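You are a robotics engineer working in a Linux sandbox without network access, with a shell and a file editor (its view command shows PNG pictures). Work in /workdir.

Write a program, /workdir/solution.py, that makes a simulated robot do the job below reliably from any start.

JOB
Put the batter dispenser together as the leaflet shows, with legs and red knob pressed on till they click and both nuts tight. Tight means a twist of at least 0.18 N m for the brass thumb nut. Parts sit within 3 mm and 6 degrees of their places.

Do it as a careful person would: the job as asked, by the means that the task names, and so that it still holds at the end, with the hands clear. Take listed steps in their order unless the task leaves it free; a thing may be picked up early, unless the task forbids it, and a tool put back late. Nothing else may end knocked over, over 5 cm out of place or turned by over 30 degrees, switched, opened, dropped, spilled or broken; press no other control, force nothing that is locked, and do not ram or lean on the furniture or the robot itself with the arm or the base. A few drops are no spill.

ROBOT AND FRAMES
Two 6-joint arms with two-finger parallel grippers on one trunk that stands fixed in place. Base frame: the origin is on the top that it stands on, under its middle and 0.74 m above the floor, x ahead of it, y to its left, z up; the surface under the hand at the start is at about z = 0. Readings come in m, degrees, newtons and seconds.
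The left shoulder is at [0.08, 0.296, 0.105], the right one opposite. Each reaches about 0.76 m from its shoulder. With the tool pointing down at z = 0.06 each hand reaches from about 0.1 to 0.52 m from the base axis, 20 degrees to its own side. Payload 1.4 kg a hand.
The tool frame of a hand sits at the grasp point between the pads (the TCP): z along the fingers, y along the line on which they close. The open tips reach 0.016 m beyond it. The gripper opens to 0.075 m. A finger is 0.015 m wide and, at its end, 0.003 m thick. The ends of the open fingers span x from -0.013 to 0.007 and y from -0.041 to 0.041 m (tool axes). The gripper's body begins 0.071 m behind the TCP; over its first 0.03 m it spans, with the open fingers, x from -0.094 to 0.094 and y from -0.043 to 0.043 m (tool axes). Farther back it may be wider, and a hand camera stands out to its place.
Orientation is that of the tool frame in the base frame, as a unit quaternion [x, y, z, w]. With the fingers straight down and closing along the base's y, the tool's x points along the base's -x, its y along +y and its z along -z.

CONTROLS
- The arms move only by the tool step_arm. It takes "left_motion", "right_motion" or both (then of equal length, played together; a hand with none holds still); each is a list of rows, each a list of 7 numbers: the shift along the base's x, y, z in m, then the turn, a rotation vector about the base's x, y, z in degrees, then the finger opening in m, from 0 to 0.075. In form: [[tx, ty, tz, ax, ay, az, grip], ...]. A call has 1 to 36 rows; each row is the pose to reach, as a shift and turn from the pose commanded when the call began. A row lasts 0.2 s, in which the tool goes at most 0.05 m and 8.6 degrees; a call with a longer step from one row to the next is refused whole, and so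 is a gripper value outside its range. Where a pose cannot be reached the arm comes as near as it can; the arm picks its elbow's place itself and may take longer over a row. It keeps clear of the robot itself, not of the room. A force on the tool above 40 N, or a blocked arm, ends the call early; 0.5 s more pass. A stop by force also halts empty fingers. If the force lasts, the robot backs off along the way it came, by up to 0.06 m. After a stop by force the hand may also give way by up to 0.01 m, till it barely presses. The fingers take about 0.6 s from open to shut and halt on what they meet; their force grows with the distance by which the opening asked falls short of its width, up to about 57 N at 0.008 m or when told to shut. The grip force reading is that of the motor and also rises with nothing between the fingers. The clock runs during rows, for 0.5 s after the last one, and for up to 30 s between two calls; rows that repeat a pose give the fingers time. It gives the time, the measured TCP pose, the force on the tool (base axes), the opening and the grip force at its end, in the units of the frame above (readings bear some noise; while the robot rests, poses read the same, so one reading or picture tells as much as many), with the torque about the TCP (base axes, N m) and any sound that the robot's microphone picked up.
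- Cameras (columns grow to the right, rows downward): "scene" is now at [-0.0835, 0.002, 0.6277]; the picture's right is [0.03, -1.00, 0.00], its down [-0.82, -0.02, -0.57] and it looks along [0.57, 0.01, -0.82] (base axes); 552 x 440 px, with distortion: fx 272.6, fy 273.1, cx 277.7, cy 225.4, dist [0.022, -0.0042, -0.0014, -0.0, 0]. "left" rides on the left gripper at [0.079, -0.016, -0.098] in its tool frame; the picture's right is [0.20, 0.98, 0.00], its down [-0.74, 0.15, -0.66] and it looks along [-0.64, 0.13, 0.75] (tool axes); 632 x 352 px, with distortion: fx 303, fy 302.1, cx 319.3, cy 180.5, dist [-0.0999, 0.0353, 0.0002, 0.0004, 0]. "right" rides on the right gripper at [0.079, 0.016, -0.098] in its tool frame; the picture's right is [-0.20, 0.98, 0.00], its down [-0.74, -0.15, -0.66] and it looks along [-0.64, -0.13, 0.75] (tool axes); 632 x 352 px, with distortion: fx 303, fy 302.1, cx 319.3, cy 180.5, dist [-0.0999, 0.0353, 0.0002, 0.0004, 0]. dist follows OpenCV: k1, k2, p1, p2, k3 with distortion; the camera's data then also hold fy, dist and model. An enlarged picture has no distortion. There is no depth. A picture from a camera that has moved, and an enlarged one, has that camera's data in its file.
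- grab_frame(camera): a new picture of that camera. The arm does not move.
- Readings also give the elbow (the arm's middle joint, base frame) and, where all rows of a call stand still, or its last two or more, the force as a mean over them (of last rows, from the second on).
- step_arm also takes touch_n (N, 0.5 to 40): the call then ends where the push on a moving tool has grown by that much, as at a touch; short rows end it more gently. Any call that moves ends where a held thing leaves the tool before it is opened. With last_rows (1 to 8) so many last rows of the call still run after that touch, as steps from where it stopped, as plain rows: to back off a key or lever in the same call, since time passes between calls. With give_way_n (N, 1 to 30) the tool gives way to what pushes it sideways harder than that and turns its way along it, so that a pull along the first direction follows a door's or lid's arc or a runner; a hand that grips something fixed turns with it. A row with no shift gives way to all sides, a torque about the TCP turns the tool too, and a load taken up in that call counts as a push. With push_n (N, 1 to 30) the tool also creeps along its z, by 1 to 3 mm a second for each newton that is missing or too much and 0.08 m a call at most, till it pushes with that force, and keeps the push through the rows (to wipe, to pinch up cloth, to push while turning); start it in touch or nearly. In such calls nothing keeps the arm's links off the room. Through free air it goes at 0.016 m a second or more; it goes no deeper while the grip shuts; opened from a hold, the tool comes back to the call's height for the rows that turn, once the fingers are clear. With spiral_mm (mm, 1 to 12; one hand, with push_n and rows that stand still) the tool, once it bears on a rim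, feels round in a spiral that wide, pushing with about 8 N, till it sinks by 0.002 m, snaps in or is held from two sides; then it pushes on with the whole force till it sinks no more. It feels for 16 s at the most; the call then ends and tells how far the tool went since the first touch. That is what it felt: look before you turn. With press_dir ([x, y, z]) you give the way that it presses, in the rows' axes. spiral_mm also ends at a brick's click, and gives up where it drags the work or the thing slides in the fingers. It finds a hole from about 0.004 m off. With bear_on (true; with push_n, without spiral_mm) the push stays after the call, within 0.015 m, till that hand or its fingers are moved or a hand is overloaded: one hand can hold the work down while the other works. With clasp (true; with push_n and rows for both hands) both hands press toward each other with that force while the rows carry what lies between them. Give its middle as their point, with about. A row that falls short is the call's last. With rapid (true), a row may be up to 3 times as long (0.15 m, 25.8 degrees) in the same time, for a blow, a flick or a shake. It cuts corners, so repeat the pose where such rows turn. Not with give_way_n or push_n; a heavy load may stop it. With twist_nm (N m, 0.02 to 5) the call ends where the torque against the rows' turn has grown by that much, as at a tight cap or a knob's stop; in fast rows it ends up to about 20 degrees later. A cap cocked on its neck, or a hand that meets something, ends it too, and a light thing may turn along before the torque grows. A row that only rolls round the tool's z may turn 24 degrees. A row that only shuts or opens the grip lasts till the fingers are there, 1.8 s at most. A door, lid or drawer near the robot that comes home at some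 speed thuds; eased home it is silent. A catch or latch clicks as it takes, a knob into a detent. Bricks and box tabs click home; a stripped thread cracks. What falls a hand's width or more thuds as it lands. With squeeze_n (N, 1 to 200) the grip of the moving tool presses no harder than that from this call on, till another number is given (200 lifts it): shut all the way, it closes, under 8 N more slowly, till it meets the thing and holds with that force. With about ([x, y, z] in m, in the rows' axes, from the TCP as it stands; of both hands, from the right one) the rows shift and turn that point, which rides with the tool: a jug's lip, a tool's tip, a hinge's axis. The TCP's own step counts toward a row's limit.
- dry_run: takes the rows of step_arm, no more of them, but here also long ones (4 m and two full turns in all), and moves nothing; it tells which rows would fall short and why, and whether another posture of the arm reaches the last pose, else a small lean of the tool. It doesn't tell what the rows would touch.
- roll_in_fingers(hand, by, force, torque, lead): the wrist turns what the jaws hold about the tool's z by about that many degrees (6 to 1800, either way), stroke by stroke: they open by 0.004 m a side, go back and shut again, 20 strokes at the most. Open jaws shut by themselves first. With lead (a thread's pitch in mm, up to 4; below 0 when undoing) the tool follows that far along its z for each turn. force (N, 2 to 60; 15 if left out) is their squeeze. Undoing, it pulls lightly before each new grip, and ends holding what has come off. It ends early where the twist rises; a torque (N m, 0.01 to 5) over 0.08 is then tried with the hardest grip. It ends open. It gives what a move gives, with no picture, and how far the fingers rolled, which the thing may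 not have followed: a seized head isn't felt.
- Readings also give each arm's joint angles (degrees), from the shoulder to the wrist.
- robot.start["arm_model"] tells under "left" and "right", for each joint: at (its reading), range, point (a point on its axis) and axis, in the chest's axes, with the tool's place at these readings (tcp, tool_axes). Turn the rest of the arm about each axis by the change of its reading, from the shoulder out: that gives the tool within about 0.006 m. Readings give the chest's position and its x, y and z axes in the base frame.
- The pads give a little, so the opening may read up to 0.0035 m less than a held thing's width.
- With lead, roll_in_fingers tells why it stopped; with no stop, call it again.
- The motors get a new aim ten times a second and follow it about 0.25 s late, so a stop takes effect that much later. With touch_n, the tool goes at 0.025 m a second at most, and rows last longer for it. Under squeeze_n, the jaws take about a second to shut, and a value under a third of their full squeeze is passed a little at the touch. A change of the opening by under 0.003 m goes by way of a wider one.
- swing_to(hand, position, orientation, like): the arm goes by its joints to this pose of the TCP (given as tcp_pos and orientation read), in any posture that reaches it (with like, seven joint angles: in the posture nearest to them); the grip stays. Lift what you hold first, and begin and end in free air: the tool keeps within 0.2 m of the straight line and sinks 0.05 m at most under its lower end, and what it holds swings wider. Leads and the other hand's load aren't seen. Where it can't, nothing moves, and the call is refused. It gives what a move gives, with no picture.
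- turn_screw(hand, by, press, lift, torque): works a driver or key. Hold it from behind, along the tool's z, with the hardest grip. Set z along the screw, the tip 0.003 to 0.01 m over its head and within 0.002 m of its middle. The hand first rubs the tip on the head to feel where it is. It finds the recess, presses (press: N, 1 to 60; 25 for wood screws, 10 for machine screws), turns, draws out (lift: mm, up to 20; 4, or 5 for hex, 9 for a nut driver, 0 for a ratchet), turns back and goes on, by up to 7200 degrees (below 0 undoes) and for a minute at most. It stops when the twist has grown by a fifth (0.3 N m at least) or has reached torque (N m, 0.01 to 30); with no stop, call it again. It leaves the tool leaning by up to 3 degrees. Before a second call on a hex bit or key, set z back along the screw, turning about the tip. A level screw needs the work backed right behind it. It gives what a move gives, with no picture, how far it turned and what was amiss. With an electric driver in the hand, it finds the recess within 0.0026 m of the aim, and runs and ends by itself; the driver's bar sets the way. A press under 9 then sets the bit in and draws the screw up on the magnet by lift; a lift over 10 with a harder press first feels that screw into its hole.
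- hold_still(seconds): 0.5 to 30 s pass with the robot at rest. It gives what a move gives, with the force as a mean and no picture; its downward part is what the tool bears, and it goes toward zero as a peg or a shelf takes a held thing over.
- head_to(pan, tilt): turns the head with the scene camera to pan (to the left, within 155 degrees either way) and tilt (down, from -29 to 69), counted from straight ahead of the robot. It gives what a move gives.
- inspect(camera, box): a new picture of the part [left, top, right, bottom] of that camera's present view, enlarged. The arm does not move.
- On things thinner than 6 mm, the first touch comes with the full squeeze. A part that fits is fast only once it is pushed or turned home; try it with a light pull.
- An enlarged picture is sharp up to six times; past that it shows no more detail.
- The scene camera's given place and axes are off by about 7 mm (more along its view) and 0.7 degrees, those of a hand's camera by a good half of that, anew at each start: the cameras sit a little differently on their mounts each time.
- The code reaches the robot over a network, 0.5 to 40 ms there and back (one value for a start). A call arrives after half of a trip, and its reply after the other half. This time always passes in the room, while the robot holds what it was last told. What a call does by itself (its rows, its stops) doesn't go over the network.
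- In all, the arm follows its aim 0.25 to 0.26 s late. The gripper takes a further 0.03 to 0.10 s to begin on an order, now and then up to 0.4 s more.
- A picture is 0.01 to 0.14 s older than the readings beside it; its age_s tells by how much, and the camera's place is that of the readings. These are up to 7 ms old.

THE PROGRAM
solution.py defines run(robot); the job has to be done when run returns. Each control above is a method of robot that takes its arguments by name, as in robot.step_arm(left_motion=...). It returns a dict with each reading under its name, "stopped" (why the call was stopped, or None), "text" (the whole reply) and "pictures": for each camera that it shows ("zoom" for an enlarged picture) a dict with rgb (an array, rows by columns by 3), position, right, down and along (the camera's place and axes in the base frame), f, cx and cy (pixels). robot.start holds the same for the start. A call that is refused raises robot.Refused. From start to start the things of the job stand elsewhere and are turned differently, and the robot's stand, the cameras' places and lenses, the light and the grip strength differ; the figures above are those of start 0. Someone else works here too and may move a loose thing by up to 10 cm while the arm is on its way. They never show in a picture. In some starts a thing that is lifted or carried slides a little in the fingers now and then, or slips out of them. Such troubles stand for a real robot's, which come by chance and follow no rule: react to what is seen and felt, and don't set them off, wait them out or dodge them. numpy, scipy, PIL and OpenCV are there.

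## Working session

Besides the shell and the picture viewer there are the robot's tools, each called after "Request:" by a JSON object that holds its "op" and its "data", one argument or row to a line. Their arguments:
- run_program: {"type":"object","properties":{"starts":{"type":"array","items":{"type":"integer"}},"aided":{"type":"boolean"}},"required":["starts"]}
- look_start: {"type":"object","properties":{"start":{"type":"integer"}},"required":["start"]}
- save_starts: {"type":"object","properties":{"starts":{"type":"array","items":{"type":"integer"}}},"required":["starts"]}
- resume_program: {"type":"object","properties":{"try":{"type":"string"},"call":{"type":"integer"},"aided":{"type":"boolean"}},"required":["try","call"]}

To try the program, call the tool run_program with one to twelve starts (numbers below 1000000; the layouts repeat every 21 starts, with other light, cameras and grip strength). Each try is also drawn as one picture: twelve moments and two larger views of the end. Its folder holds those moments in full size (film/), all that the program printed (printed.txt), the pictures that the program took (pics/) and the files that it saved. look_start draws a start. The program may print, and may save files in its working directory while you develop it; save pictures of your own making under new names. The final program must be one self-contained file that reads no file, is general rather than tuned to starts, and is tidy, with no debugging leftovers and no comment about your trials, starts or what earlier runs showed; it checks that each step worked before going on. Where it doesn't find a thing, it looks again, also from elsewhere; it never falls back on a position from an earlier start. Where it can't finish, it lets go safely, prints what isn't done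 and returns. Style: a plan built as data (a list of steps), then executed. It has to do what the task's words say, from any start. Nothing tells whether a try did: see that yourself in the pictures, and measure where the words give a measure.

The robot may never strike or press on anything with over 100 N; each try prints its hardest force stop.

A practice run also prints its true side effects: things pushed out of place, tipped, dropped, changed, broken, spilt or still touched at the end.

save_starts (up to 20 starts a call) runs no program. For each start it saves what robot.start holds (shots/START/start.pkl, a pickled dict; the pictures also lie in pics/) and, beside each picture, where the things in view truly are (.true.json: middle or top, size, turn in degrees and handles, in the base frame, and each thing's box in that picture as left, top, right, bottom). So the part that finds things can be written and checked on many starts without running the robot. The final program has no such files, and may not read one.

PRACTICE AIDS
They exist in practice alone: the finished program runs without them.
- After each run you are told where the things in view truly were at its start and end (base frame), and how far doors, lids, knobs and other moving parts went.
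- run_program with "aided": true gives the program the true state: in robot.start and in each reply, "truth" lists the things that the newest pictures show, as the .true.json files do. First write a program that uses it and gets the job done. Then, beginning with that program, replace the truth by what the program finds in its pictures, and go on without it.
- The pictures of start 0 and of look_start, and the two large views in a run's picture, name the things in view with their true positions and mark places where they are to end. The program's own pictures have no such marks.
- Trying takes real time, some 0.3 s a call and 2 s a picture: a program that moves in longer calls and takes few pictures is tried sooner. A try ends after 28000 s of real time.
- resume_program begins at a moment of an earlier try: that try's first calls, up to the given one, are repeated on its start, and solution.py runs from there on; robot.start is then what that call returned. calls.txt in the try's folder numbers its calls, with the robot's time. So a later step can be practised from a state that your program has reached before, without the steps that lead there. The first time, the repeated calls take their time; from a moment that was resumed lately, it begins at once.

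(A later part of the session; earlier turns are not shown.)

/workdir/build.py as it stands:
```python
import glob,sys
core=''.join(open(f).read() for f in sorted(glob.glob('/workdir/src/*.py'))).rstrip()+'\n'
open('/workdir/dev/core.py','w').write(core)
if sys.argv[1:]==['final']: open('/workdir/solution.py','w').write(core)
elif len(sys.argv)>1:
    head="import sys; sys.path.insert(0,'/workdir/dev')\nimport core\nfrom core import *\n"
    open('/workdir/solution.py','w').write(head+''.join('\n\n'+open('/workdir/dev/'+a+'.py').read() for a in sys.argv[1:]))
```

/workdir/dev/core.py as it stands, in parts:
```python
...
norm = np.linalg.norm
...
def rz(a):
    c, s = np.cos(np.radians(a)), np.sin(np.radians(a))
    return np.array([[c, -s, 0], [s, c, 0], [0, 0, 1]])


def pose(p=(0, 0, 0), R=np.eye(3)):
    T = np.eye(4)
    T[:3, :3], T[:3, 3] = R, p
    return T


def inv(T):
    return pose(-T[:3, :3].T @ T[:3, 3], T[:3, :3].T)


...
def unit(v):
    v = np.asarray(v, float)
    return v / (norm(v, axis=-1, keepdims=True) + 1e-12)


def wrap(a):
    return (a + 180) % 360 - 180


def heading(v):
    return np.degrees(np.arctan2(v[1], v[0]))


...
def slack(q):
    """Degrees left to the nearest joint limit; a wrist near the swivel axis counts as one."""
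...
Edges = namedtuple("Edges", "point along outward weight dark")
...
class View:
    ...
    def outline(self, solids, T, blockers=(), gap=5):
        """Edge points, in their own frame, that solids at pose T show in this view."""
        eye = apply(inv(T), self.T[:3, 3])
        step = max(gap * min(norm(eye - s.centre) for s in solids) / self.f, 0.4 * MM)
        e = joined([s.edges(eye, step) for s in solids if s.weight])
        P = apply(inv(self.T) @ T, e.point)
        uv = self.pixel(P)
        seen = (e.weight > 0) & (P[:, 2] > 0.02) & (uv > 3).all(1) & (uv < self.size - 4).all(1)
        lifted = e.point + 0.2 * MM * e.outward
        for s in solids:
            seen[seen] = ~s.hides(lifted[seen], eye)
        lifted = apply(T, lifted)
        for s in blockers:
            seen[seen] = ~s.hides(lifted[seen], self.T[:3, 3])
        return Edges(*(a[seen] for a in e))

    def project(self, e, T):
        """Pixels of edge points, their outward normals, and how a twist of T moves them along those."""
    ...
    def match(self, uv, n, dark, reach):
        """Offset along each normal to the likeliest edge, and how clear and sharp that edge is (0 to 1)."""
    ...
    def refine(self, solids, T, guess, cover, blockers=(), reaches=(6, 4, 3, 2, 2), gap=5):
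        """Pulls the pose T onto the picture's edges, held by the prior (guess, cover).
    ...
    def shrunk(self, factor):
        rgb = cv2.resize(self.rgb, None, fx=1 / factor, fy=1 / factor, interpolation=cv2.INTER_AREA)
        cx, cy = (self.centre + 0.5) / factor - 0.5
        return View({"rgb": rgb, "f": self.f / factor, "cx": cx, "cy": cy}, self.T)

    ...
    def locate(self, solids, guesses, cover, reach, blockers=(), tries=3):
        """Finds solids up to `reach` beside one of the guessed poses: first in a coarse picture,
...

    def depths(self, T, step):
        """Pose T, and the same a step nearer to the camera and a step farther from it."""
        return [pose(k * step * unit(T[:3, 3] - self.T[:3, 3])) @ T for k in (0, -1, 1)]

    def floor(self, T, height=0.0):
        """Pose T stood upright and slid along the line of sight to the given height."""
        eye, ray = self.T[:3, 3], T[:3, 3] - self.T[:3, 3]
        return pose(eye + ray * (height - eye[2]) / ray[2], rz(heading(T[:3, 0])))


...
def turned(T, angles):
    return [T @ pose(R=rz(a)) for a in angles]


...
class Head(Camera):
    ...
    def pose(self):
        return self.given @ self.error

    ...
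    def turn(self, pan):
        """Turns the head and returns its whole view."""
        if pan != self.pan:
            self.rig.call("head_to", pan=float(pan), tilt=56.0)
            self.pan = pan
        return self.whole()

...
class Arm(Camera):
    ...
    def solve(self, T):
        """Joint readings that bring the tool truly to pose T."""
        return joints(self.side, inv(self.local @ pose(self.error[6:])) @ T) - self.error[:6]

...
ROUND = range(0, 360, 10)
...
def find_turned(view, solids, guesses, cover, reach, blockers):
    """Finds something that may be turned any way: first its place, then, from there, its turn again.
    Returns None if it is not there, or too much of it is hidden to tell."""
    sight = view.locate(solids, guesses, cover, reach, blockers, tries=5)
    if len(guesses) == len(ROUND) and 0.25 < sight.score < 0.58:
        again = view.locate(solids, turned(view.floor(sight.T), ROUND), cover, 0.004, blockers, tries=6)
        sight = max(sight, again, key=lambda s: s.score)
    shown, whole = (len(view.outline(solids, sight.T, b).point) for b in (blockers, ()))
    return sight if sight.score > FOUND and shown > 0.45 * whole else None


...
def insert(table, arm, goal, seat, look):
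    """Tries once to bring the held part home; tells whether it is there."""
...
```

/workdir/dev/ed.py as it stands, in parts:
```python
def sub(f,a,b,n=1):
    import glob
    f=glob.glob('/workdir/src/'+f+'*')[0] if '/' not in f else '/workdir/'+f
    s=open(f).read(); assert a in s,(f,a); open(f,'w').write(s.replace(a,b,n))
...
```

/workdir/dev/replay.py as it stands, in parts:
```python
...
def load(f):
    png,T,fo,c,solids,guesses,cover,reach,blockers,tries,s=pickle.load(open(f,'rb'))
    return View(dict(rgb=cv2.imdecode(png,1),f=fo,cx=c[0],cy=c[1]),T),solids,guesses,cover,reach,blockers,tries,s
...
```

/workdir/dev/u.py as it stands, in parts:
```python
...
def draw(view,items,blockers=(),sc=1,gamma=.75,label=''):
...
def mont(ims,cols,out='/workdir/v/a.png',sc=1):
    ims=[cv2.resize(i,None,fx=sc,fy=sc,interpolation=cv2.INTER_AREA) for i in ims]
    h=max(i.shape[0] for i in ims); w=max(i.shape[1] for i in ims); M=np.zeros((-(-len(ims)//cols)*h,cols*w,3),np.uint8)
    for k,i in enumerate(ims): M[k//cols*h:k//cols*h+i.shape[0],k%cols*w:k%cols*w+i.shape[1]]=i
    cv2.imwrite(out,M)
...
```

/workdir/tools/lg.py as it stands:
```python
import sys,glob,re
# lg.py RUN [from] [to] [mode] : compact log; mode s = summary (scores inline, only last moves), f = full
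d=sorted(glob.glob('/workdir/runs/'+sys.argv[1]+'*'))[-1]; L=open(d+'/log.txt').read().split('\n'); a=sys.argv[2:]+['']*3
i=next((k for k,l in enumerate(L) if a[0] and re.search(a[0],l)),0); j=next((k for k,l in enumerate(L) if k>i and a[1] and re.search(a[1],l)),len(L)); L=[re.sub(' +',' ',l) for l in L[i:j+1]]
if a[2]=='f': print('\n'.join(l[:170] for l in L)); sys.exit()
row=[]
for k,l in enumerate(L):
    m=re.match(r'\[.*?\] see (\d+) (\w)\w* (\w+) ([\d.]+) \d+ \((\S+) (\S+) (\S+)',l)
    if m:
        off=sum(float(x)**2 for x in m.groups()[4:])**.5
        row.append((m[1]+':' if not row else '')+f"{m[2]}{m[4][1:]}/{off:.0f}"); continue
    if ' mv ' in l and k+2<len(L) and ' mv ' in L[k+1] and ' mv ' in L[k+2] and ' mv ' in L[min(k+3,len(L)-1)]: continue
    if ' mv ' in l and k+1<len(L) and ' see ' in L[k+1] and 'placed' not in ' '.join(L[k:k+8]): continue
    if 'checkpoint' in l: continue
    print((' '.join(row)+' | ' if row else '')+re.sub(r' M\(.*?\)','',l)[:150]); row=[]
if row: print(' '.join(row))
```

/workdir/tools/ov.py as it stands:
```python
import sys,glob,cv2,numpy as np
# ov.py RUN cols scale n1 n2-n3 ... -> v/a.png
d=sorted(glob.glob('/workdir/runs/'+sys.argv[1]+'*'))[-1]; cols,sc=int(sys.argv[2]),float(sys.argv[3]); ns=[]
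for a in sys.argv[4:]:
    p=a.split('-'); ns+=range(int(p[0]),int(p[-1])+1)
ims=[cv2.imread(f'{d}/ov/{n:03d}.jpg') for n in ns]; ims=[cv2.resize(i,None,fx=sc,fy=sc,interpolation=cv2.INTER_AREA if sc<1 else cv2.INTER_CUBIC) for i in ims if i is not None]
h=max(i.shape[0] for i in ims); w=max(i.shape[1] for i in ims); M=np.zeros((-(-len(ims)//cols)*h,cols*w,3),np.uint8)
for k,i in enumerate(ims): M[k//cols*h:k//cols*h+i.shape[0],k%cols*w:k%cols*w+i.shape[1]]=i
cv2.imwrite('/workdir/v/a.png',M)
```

View /workdir/v/a.png

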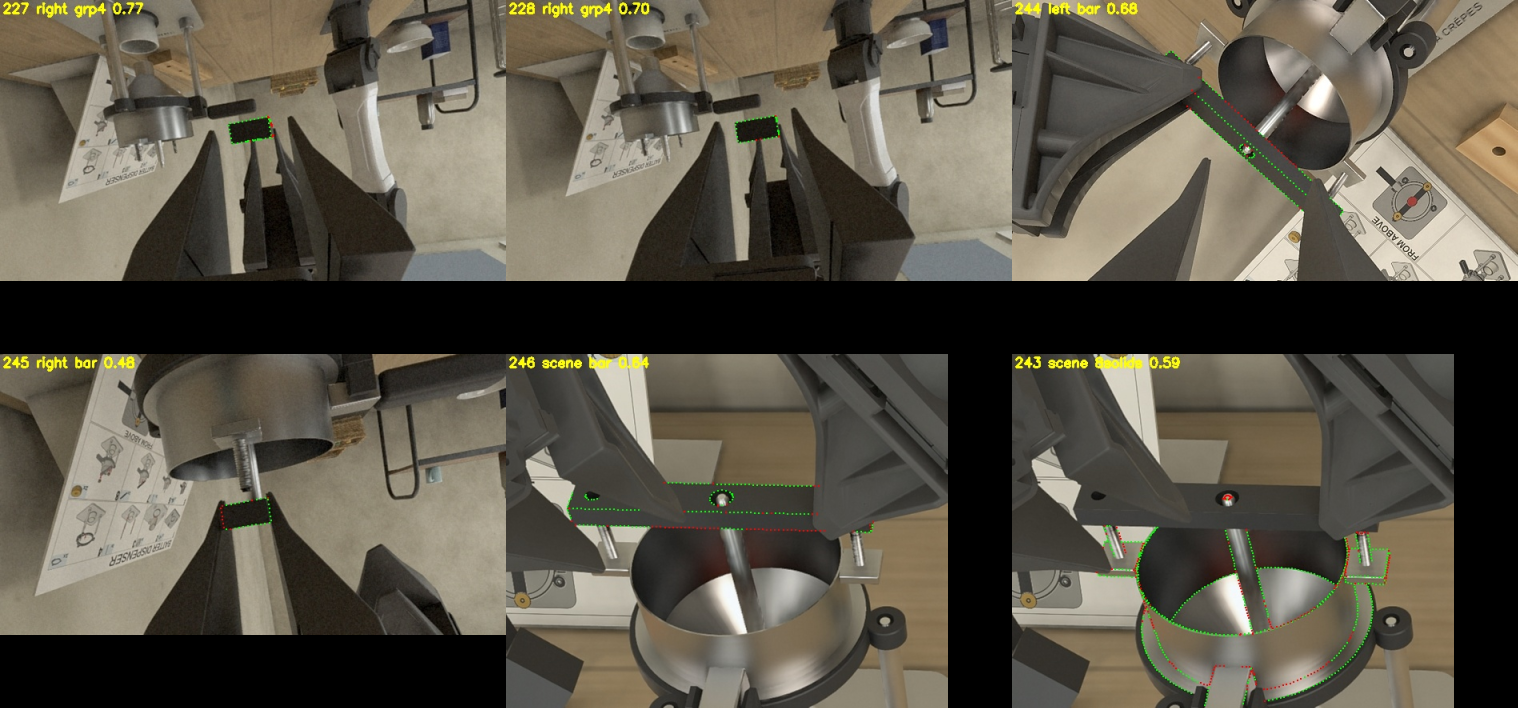

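```bash
cd /workdir; python3 tools/lg.py 032_start45 "STEP 9" "" 2>&1 | head -40; echo; python3 tools/lg.py 032_start46 "STEP 11" "" 2>&1 | head -50
```

```text
[400 660s] STEP 9 lay the bar over plunger and studs
[401 660s] PUTBY bar
[401 660s] put by False (297 239 0)
[401 660s] PUTBY bar
[401 660s] HOLD bar 1.23 left 12 [180, 180] (297 239 0)
183:l.86/5 l.85/4 l.76/1 l.75/0 | [415 688s] picked F(-0.3 0.4 -0.9) a-r(3.5 -2.2 3.2) w19.0 off (-1.0 0.0 0.3 -0.0 -0.2 0.0)
[420 700s] put by True (240 -2 0)
[420 700s] HOLD bar 1.16 right 20 [0, 0] (240 -2 0)
187:r.86/9 r.82/2 r.80/0 r.78/0 | [435 723s] picked F(1.4 0.0 -1.2) a-r(2.4 3.2 7.5) w19.2 off (0.4 0.0 -1.3 0.0 -0.1 0.0)
[436 726s] TAKEOVER left 0.97 60
191:l.64/14 l.48/4 l.28/1 | [443 738s] MISS bar
[443 738s] SETBACK the bar is not where it was
[445 744s] reply step_arm None {'right hand out of reach, approached as far as the arm can': 'row 20 (row 20: the arm would meet the other arm; short 
[445 744s] SETBACK right hand out of reach, approached as far as the arm can
[447 752s] reply step_arm None {'right hand out of reach, approached as far as the arm can': 'row 28 (row 28: the arm would meet the other arm; short 
[447 752s] SETBACK right hand out of reach, approached as far as the arm can
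[453 764s] SETBACK the bar has to be gripped anew
[454 764s] PUTBY bar
[454 764s] put by False (291 -58 0)
[454 764s] HOLD bar 1.16 right 20 [0, 0] (291 -58 0)
194:r.86/2 r.84/1 r.82/0 r.79/1 | [468 788s] picked F(0.8 -1.1 -1.1) a-r(1.5 2.1 1.4) w19.0 off (2.4 0.0 -0.1 0.0 0.4 0.0)
[469 791s] TAKEOVER left 0.97 60
198:l.63/7 l.22/2 | [473 799s] MISS bar
[473 799s] SETBACK the bar is not where it was
[474 799s] SETBACK no clear way for the right arm
[474 799s] SETBACK no clear way for the right arm
[474 799s] SETBACK no clear way for the right arm


[478 778s] STEP 11 tighten nut 1
[479 778s] SWING right 108.0 54
277:r.47/6 s.63/1 r.55/1 s.78/0 | [482 787s] placed (-0.1 -0.1 -0.7 0.1 -0.2 0.0)
281:r.60/2 r.56/1 r.52/1 r.56/3 r.57/5 r.62/7 | [500 819s] stroke False F(0.7 -6.9 -0.4) a-r(-4.8 0.5 -6.0) w24.4
287:r.59/2 | [506 831s] stroke False F(0.0 -6.0 0.0) a-r(-4.0 -0.0 -5.3) w24.6
288:r.58/1 | [512 845s] stroke False F(0.9 -5.7 -0.9) a-r(-2.7 0.1 -4.9) w24.5
289:r.58/4 | [518 858s] stroke False F(-0.1 -8.6 -0.8) a-r(0.3 -1.3 -5.2) w24.8
290:r.57/2 | [524 870s] stroke False F(-0.3 -8.8 0.3) a-r(-2.3 -0.6 -1.7) w24.5
291:r.57/4 | [530 885s] stroke False F(-0.9 -7.9 0.3) a-r(-0.3 -1.3 -5.6) w24.5
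292:r.56/5 | [536 897s] stroke False F(0.3 -5.7 -0.3) a-r(1.7 -1.3 -6.8) w24.8
293:r.53/4 | [542 911s] stroke False F(0.9 1.2 2.2) a-r(-0.2 0.6 -6.0) w24.5
294:r.57/1 | [548 924s] stroke False F(-0.7 -1.2 1.0) a-r(-1.6 0.5 -4.7) w24.5
295:r.35/8 | [553 932s] SETBACK the fingers have missed the nut
[556 935s] SWING right 108.0 54
296:r.44/4 s.64/1 r.53/3 s.74/1 | [558 935s] placed (-0.4 -0.2 -3.2 0.2 -0.0 0.0)
300:r.55/3 r.55/3 r.49/1 r.62/1 r.48/6 r.62/6 | [577 968s] stroke False F(0.5 -2.1 -0.2) a-r(-4.0 1.4 -5.4) w24.5
306:r.55/2 | [583 981s] stroke False F(0.9 -1.8 0.2) a-r(-3.4 0.2 -1.4) w24.6
307:r.38/9 | [588 989s] SETBACK the fingers have missed the nut
[591 992s] SWING right 96.0 45
[591 992s] SETBACK out of the right arm's reach
[592 992s] SWING right 96.0 45
[592 992s] SETBACK out of the right arm's reach
[593 992s] SWING right 96.0 45
[593 992s] SETBACK out of the right arm's reach
[594 992s] SWING right 96.0 45
[594 992s] SETBACK out of the right arm's reach
```

```bash
cd /workdir; python3 tools/ov.py 032_start46 4 0.6 285 286 293 294 295 304 306 307; cp v/a.png v/b.png; python3 tools/ov.py 032_start45 3 0.8 191-193 198-199; python3 -c "
import cv2,numpy as np
a=cv2.imread('v/a.png');b=cv2.imread('v/b.png');w=max(a.shape[1],b.shape[1])
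cv2.imwrite('v/a.png',np.vstack([np.pad(x,((0,0),(0,w-x.shape[1]),(0,0))) for x in (b,a)]))"; grep -a "would meet" runs/032_start45/log.txt | cut -c1-400
```

```text
[445 744s]    reply step_arm None {'right hand out of reach, approached as far as the arm can': 'row 20 (row 20: the arm would meet the other arm; short by 0.024 m and 4.0 degrees)'}
[447 752s]    reply step_arm None {'right hand out of reach, approached as far as the arm can': 'row 28 (row 28: the arm would meet the other arm; short by 0.025 m and 6.0 degrees)'}
```

View /workdir/v/a.png

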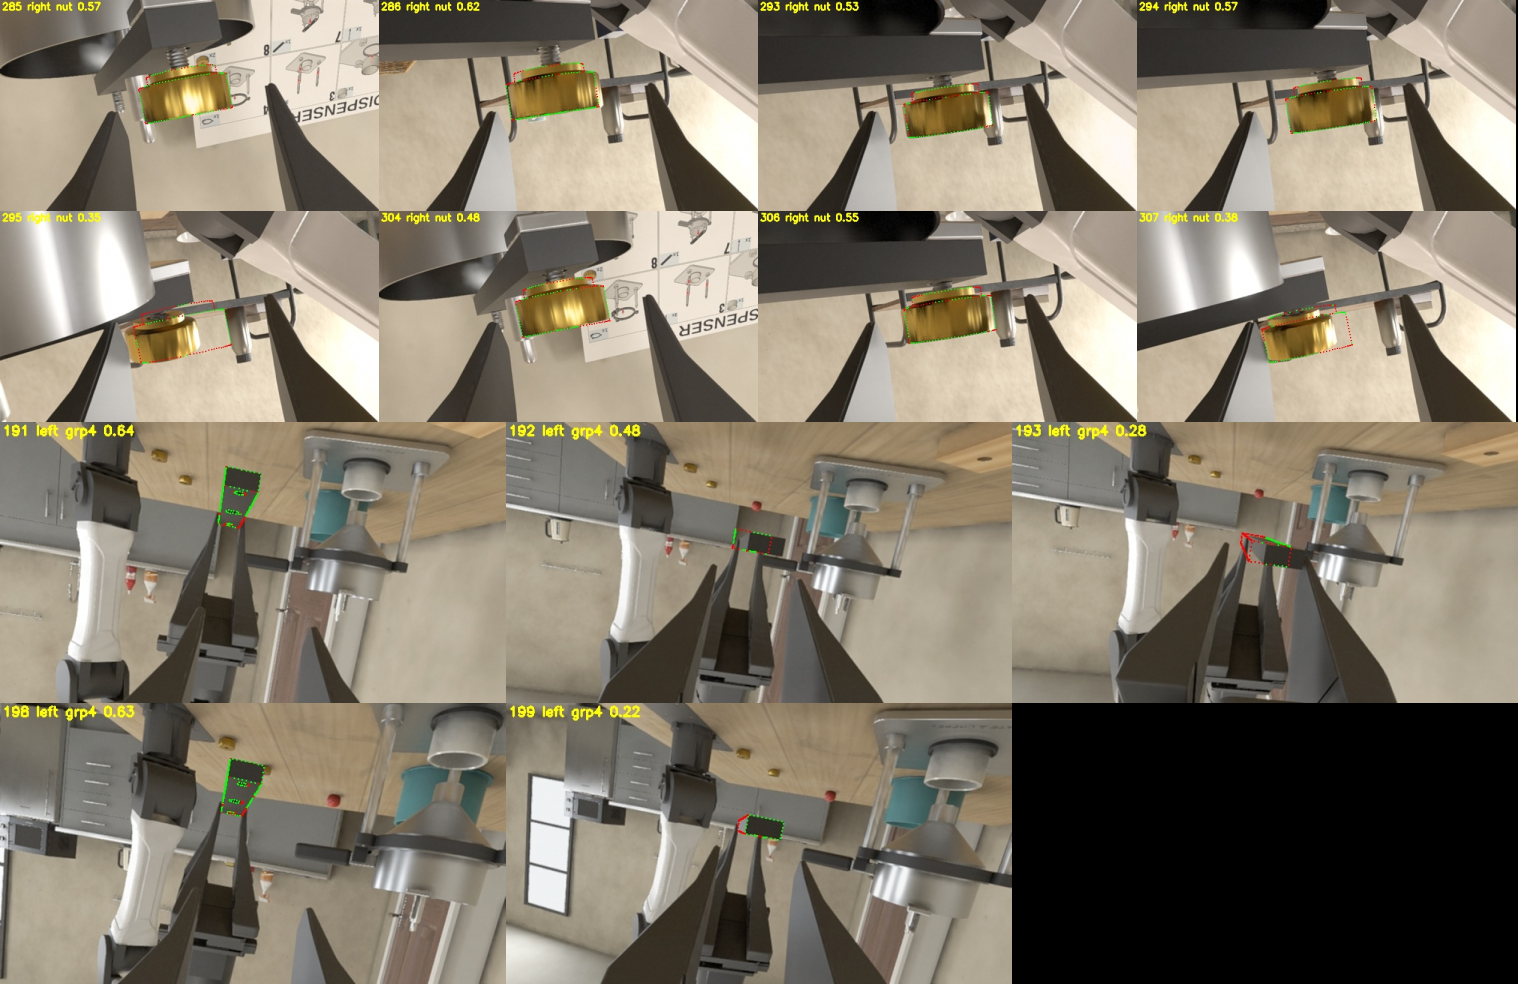

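```bash
cd /workdir; cat dev/replay.py; export OMP_NUM_THREADS=1; cat > /tmp/a.py <<'E'
import sys; sys.path.insert(0,'/workdir/dev')
from core import *
import pickle
np.set_printoptions(precision=1,suppress=True,linewidth=150)
job=pickle.load(open('runs/032_start46/x553.pkl','rb'))[0] if 0 else None
import glob
job=pickle.load(open('runs/032_start46/s10.pkl','rb'))[0]
arm=job.rig.arms[1]
for n in (285,286,287,290,293,294,295,304,305,306,307):
    d=pickle.load(open(f'runs/032_start46/ov/{n}.pkl','rb'))
    T=d[1]@inv(arm.mount); q=arm.solve(T)
    print(n,T[:3,3]*1e3,d[1][:3,3]*1e3,q,slack(q).round(1), d[5][0][:3,3]*1e3, d[-1].T[:3,3]*1e3)
E
python3 /tmp/a.py; sed -n 546,556p runs/032_start46/calls.txt | cut -c1-250
```

```text
from u import *
# replay.py RUNGLOB [n...] : refit saved locate calls, report changes
def load(f):
    png,T,fo,c,solids,guesses,cover,reach,blockers,tries,s=pickle.load(open(f,'rb'))
    return View(dict(rgb=cv2.imdecode(png,1),f=fo,cx=c[0],cy=c[1]),T),solids,guesses,cover,reach,blockers,tries,s
if __name__=='__main__':
  for d in sorted(glob.glob('/workdir/runs/'+sys.argv[1]+'*')):
    out=[]
    for f in sorted(glob.glob(d+'/ov/*.pkl')):
        n=int(f[-7:-4])
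        if sys.argv[2:] and str(n) not in sys.argv[2:]: continue
        v,solids,g,cover,reach,b,tries,s=load(f); r=v.locate(solids,g,cover,reach,b,tries)
        c=pose(np.mean([x.centre for x in solids],0)); dd=between(s.T@c,r.T@c)
        out.append(f"{n}:{s.score:.2f}>{r.score:.2f}({norm(dd[:3])*1e3:.1f})") if norm(dd[:3])>.0007 or abs(s.score-r.score)>.03 else 0
    print(d[-12:],' '.join(out))
285 [198.9 167.4 220. ] [ 78.  147.2 210.9] [85.5 28.1 55.7 63.6 48.3 53.6] 24.4 [206.9 170.1 202.6] [203.8 168.7 198.3]
286 [207.5 165.7 220.6] [264.3  57.1 211.2] [ 60.4  30.1  52.   66.9 -47.8 -53.3] 21.1 [203.5 171.  203.1] [208.2 172.  197.7]
287 [213.3 165.9 215.5] [269.9  57.1 206.1] [ 59.8  30.4  52.7  66.2 -47.9 -54. ] 21.8 [208.6 171.2 198.4] [208.8 171.4 196.8]
290 [216.7 164.4 213.2] [273.2  55.5 204.5] [ 59.4  30.9  52.2  67.  -47.9 -54.7] 21.0 [212.  169.5 195.9] [210.  168.  195.9]
293 [214.9 163.5 212.3] [271.6  54.8 202.9] [ 59.5  29.7  54.4  65.4 -48.1 -54.5] 22.6 [210.6 168.7 195.4] [209.9 172.3 195.4]
294 [215.5 166.6 213.2] [271.9  57.8 204. ] [ 59.6  30.7  52.7  66.  -47.9 -54.1] 22.0 [211.2 171.8 196. ] [210.8 172.2 195. ]
295 [210.  154.9 212.6] [264.8  45.  206.2] [ 59.4  29.8  53.5  68.7 -48.1 -53.2] 19.3 [205.6 159.1 195.2] [211.7 154.8 198.1]
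304 [198.5 167.6 220.2] [ 77.6 147.3 211.1] [85.5 28.2 55.6 63.6 48.3 53.6] 24.4 [206.3 170.7 203.5] [202.5 168.  199.1]
305 [208.7 165.5 219.5] [265.1  56.7 210.4] [ 60.3  30.   52.3  66.6 -47.6 -53.3] 21.4 [204.2 170.7 202.2] [208.8 170.9 197.8]
306 [211.4 165.4 216. ] [268.   56.6 206.6] [ 59.9  30.3  52.7  66.5 -48.1 -53.7] 21.5 [207.1 170.6 199. ] [207.6 170.  197.3]
307 [207.9 150.9 215.9] [262.4  40.8 210.2] [ 59.4  29.4  53.2  69.9 -48.  -53.1] 18.1 [202.6 155.3 198.7] [208.3 161.7 200.9]
546 917.3 s step_arm
547 918.5 s step_arm
548 924.2 s step_arm
549 925.4 s step_arm
550 929.1 s step_arm
551 929.1 s inspect
552 931.0 s step_arm
553 932.1 s step_arm
554 933.5 s step_arm
555 935.4 s step_arm
556 935.4 s inspect
```

```bash
cd /workdir
cat dev/ed.py; cat dev/u.py; export OMP_NUM_THREADS=1; cat > /tmp/a.py <<'E'
import sys; sys.path.insert(0,'/workdir/dev')
from replay import *
import time,re
def evidence(view, solids, T, blockers, gap=3):
    e = view.outline(solids, T, blockers, gap)
    if len(e.point)<12: return 0
    uv, n, _ = view.project(e, T)
    d, clear = view.match(uv, n, e.dark, 2)
    return (clear * np.exp(-0.5 * (d / 1.5) ** 2) - 0.2) @ e.weight
for n in (234,235,236,305,310,321,356,357):
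    v,solids,g,cover,reach,b,tries,s=load(f'runs/032_start62/ov/{n}.pkl')
    t=time.time()
    c=v.shrunk(2)
    A=np.arange(0,360,3)
    ev=np.array([evidence(c,solids,T,b) for T in turned(s.T,A)])
    pk=[i for i in np.argsort(-ev) if ev[i]>=ev[i-1] and ev[i]>=ev[(i+1)%len(A)]][:4]
    out=[]
    for i in pk:
        T=s.T@pose(R=rz(A[i])); r=v.refine(solids,T,T,cover,b)
        out.append(f"{wrap(heading(r.T[:3,0])):.0f}:{ev[i]-np.median(ev):.0f}/{evidence(v,solids,r.T,b):.0f}/{r.score:.2f}")
    print(n,f"{heading(s.T[:3,0]):.0f} {s.score:.2f}",out,f'{time.time()-t:.1f}s')
E
python3 /tmp/a.py
```

```text
def sub(f,a,b,n=1):
    import glob
    f=glob.glob('/workdir/src/'+f+'*')[0] if '/' not in f else '/workdir/'+f
    s=open(f).read(); assert a in s,(f,a); open(f,'w').write(s.replace(a,b,n))
def swap(f,first,last,new):
    """replace from `first` up to (not including) `last`"""
    import glob
    f=glob.glob('/workdir/src/'+f+'*')[0] if '/' not in f else '/workdir/'+f
    s=open(f).read(); i=s.index(first); j=s.index(last,i+1) if last else len(s); open(f,'w').write(s[:i]+new+s[j:])
import sys,pickle,json,glob,time
sys.path.insert(0,'/workdir/dev')
from core import *
np.set_printoptions(precision=2,suppress=True,linewidth=170)
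def draw(view,items,blockers=(),sc=1,gamma=.75,label=''):
    im=cv2.resize((255*(view.rgb[...,::-1]/255)**gamma).astype(np.uint8),None,fx=sc,fy=sc,interpolation=cv2.INTER_CUBIC)
    for model,T in items:
        e=view.outline(model,T,blockers)
        if not len(e.point): continue
        uv,n,_=view.project(e,T); d,q=view.match(uv,n,e.dark,2)
        for p,a,b in zip((uv+.5)*sc-.5,d,q):
            x,y=int(round(p[0])),int(round(p[1])); im[y:y+2,x:x+2]=(0,255,0) if b>.3 and abs(a)<1.2 else (0,0,255)
    cv2.putText(im,label,(3,16),0,.55,(0,255,255),1)
    return im
def mont(ims,cols,out='/workdir/v/a.png',sc=1):
    ims=[cv2.resize(i,None,fx=sc,fy=sc,interpolation=cv2.INTER_AREA) for i in ims]
    h=max(i.shape[0] for i in ims); w=max(i.shape[1] for i in ims); M=np.zeros((-(-len(ims)//cols)*h,cols*w,3),np.uint8)
    for k,i in enumerate(ims): M[k//cols*h:k//cols*h+i.shape[0],k%cols*w:k%cols*w+i.shape[1]]=i
    cv2.imwrite(out,M)
def read(r,h): return pose(r[h+'_tcp_pos'],Rotation.from_quat(r[h+'_orientation']).as_matrix())
KIND={'dispenser base':'base','drip cup':'cup','carrier ring':'ring','batter funnel':'funnel','valve plunger':'plunger','guide bar':'bar','dispenser leg':'leg','brass thumb nut':'nut','red plunger knob':'knob','drying block':'block','funnel rest':'rest','dispenser leaflet':'leaflet'}
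OFF={'base':(0,10,12),'cup':(0,0,18),'ring':(1,8,14),'funnel':(44,0,70),'plunger':(0,0,74),'bar':(0,0,5),'leg':(0,0,65),'nut':(0,0,6.5),'knob':(0,0,12.5),'block':(0,0,11),'rest':(0,0,37.5),'leaflet':(0,0,133)}
def truepose(t):
    k=KIND[t['name']]; return k,pose(t['centre'],rz(t['yaw']))@pose(-np.array(OFF[k])*MM)
def surveylog(s):
    L=pickle.load(open(glob.glob(f'/workdir/runs/01[12]_start{s}/log.pkl')[0],'rb'))
    tr={}
    al=[t for l in L for t in l['truth'] or []]+[t for c in ('scene','left','right') for t in json.load(open(f'/workdir/shots/{s}/pics/000_{c}.true.json'))['things']]
    tr=[]
    for t in al:
        if not any(o['name']==t['name'] and norm(np.subtract(o['centre'],t['centre']))<.02 for o in tr): tr.append(t)
    return L,[truepose(t) for t in tr]
LAYOUTS=[s for s in range(20) if s!=13]
class Fake:
    def __init__(s,n): s.start=pickle.load(open(f'/workdir/shots/{n}/start.pkl','rb'))
def faketable(n):
    rig=Rig(Fake(n)); tb=Table(rig); L,tr=surveylog(n)
    tb.things=[Thing(k,T) for k,T in tr]
    for a in rig.arms: a.read=a.aim=chain(a.side,parked(a))[3]
    tb.all('base')[0].fitted=True
    return rig,tb
234 -121 0.48 ['77:19/119/0.54', '-38:11/88/0.59', '-153:11/81/0.59', '-19:10/73/0.52'] 1.2s
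235 -121 0.48 ['77:20/118/0.54', '-38:11/88/0.59', '-153:11/81/0.58', '-19:10/73/0.52'] 1.1s
236 -105 0.26 ['-34:18/98/0.27', '78:17/92/0.28', '33:14/79/0.26', '-62:11/84/0.28'] 1.6s
305 -7 0.40 ['77:49/291/0.63', '-168:31/220/0.53', '-153:23/216/0.56', '-138:18/197/0.54'] 1.5s
310 4 0.38 ['-37:42/193/0.58', '77:36/273/0.59', '-33:16/131/0.44', '-168:15/124/0.36'] 1.7s
321 -37 0.63 ['77:53/219/0.61', '-37:32/160/0.63', '-168:16/127/0.41', '-30:15/125/0.51'] 1.6s
356 -37 0.58 ['77:64/275/0.58', '-37:45/194/0.58', '-31:16/123/0.43', '-168:12/125/0.37'] 1.7s
357 -38 0.46 ['77:47/301/0.62', '-168:29/237/0.56', '-153:26/227/0.58', '-131:22/211/0.53'] 1.5s
```

```bash
cd /workdir/dev; python3 - <<'E'
from ed import *
sub('30','''    def depths(self, T, step):''','''    def evidence(self, solids, T, blockers):
        """How much more of the solids' outline lies on edges than chance would have it."""
        e = self.outline(solids, T, blockers, gap=3)
        if len(e.point) < 12:
            return 0.0
        d, clear = self.match(*self.project(e, T)[:2], e.dark, 2)
        return (clear * np.exp(-0.5 * (d / 1.5) ** 2) - 0.2) @ e.weight

    def best_turn(self, solids, sight, cover, blockers):
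        """Tries a sight turned all round its axis, since what is nearly round fits fairly at any turn."""
        coarse, poses = self.shrunk(2), turned(sight.T, range(0, 360, 3))
        evidence = np.array([coarse.evidence(solids, T, blockers) for T in poses])
        peaks = np.flatnonzero((evidence >= np.roll(evidence, 1)) & (evidence >= np.roll(evidence, -1)))
        others = [self.refine(solids, poses[i], poses[i], cover, blockers)
                  for i in sorted(peaks, key=lambda i: -evidence[i])[:4]]
        return max([sight] + others, key=lambda s: self.evidence(solids, s.T, blockers))

    def depths(self, T, step):''')
sub('30','''        return Edges(*(a[seen] for a in e))''','''        broadside = 2 * norm(np.cross(e.along, unit(e.point - eye)), axis=1)
        return Edges(*(a[seen] for a in e._replace(weight=e.weight * broadside.clip(0.05, 1))))''')
sub('70','''    if len(guesses) == len(ROUND) and 0.25 < sight.score < 0.58:
        again = view.locate(solids, turned(view.floor(sight.T), ROUND), cover, 0.004, blockers, tries=6)
        sight = max(sight, again, key=lambda s: s.score)
''','''    if len(guesses) == len(ROUND) and sight.score > 0.25:
        sight = view.best_turn(solids, sight, cover, blockers)
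''')
E
cd ..; python3 build.py; export OMP_NUM_THREADS=1; cat > /tmp/a.py <<'E'
import sys; sys.path.insert(0,'/workdir/dev')
from replay import *
for d in sorted(glob.glob('runs/'+sys.argv[1]+'_start*')):
    out=[]; prev=None
    for f in sorted(glob.glob(d+'/ov/*.pkl')):
        png,T,fo,c,solids,g,cover,reach,b,tries,s=pickle.load(open(f,'rb'))
        if len(g)!=36 or s.score<0.2: continue
        if reach==0.004: out[-1]+=f'(old2 {heading(s.T[:3,0]):.0f} {s.score:.2f})'; continue
        v=load(f)[0]; r=v.locate(solids,g,cover,reach,b,tries)
        if r.score>.25: r=v.best_turn(solids,r,cover,b)
        dy=wrap(heading(r.T[:3,0])-heading(s.T[:3,0]))
        out.append(f"{f[-7:-4]}[{len(solids)}] {s.score:.2f}>{r.score:.2f}"+(f" YAW {heading(s.T[:3,0]):.0f}>{heading(r.T[:3,0]):.0f}" if abs(dy)>1.5 else ''))
    print(d[-2:],'; '.join(out),flush=True)
E
(python3 /tmp/a.py 031 > /tmp/o1 &  python3 /tmp/a.py 032 > /tmp/o2; wait); cat /tmp/o1 /tmp/o2 | cut -c1-420
```

```text
10 001[5] 0.70>0.71; 002[2] 0.62>0.62; 005[7] 0.64>0.65; 006[7] 0.59>0.59
11 001[5] 0.72>0.75; 002[2] 0.60>0.61; 005[7] 0.66>0.66; 006[7] 0.64>0.64; 118[7] 0.68>0.67
12 001[5] 0.69>0.69; 002[2] 0.60>0.60; 005[7] 0.71>0.71; 006[7] 0.64>0.64
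14 001[5] 0.77>0.77; 002[2] 0.65>0.65; 005[7] 0.67>0.67; 006[7] 0.66>0.67
15 001[5] 0.70>0.71; 002[2] 0.56>0.56(old2 -116 0.56); 006[7] 0.62>0.62; 007[7] 0.63>0.63; 175[7] 0.64>0.54 YAW -20>26
17 001[5] 0.78>0.79; 002[2] 0.66>0.66; 005[7] 0.68>0.68; 006[7] 0.64>0.64; 159[7] 0.62>0.62
18 001[5] 0.71>0.72; 002[2] 0.62>0.62; 005[7] 0.68>0.68; 006[7] 0.64>0.64
19 001[5] 0.74>0.74; 002[2] 0.61>0.61; 005[7] 0.67>0.67; 006[7] 0.62>0.62; 165[7] 0.64>0.64
20 001[5] 0.70>0.70; 002[2] 0.67>0.67; 005[7] 0.66>0.66; 022[7] 0.21>0.21; 196[7] 0.31>0.32 YAW 141>10(old2 141 0.35); 213[7] 0.54>0.62 YAW -30>78(old2 78 0.62)
24 001[5] 0.61>0.68; 002[2] 0.68>0.68; 005[7] 0.69>0.69; 006[7] 0.67>0.67; 113[7] 0.63>0.63; 122[7] 0.63>0.63; 131[7] 0.63>0.63
25 001[5] 0.72>0.72; 002[2] 0.65>0.65; 005[7] 0.67>0.67; 006[7] 0.60>0.60; 166[7] 0.64>0.62
30 001[5] 0.74>0.74; 002[2] 0.59>0.59; 005[7] 0.65>0.65; 006[7] 0.67>0.67; 148[7] 0.73>0.71 YAW -0>-28
42 001[5] 0.72>0.73; 002[2] 0.59>0.59; 005[7] 0.61>0.61; 006[7] 0.59>0.59
43 001[5] 0.71>0.71; 002[2] 0.62>0.62; 005[7] 0.61>0.64; 006[7] 0.63>0.64
44 001[5] 0.71>0.71; 002[2] 0.64>0.64; 005[7] 0.68>0.69; 006[7] 0.59>0.59; 158[7] 0.67>0.67
45 001[5] 0.60>0.66; 002[2] 0.66>0.66; 005[7] 0.69>0.69; 006[7] 0.66>0.66
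46 001[5] 0.65>0.68; 002[2] 0.58>0.59(old2 -93 0.59); 006[7] 0.63>0.63; 007[7] 0.57>0.58(old2 124 0.57); 166[7] 0.56>0.56(old2 -75 0.55)
47 001[5] 0.67>0.68; 002[2] 0.62>0.63; 005[7] 0.65>0.66; 006[7] 0.63>0.63
48 001[5] 0.76>0.76; 002[2] 0.61>0.61; 005[7] 0.67>0.67; 006[7] 0.60>0.60
49 001[5] 0.75>0.75; 002[2] 0.64>0.65; 005[7] 0.67>0.67; 006[7] 0.62>0.62
50 001[5] 0.70>0.70; 002[2] 0.63>0.63; 005[7] 0.67>0.67; 006[7] 0.60>0.60
58 001[5] 0.76>0.77; 002[2] 0.59>0.60; 005[7] 0.64>0.65; 006[7] 0.63>0.63
61 001[5] 0.73>0.73; 002[2] 0.60>0.60; 005[7] 0.67>0.67; 006[7] 0.67>0.67; 162[7] 0.65>0.65
62 001[5] 0.65>0.65; 002[2] 0.62>0.62; 005[7] 0.66>0.66; 018[7] 0.21>0.20; 061[7] 0.50>0.58 YAW -30>77(old2 -37 0.62); 072[7] 0.63>0.59 YAW -37>77; 113[7] 0.62>0.64 YAW -37>77; 118[7] 0.63>0.62 YAW -37>77; 151[7] 0.49>0.60 YAW -30>77(old2 -37 0.62); 153[7] 0.40>0.61 YAW 4>77(old2 -37 0.62); 174[7] 0.22>0.22; 177[7] 0.40>0.62 YAW 4>77(old2 -37 0.62); 188[7] 0.41>0.61 YAW 4>77(old2 -37 0.61); 234[7] 0.48>0.54 YAW -121>
```

```bash
cd /workdir; export OMP_NUM_THREADS=1; cat > /tmp/a.py <<'E'
import sys; sys.path.insert(0,'/workdir/dev')
from replay import *
ims=[]
for f in ('031_start15/ov/175','031_start30/ov/148'):
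    v,solids,g,cover,reach,b,tries,s=load('runs/'+f+'.pkl'); r=v.best_turn(solids,s,cover,b)
    for x in (s,r): ims.append(draw(v,[(solids,x.T)],b,label=f'{heading(x.T[:3,0]):.0f} {x.score:.2f} {v.evidence(solids,x.T,b):.0f}'))
mont(ims,4,sc=.7)
E
python3 /tmp/a.py
```

```text
(no output)
```

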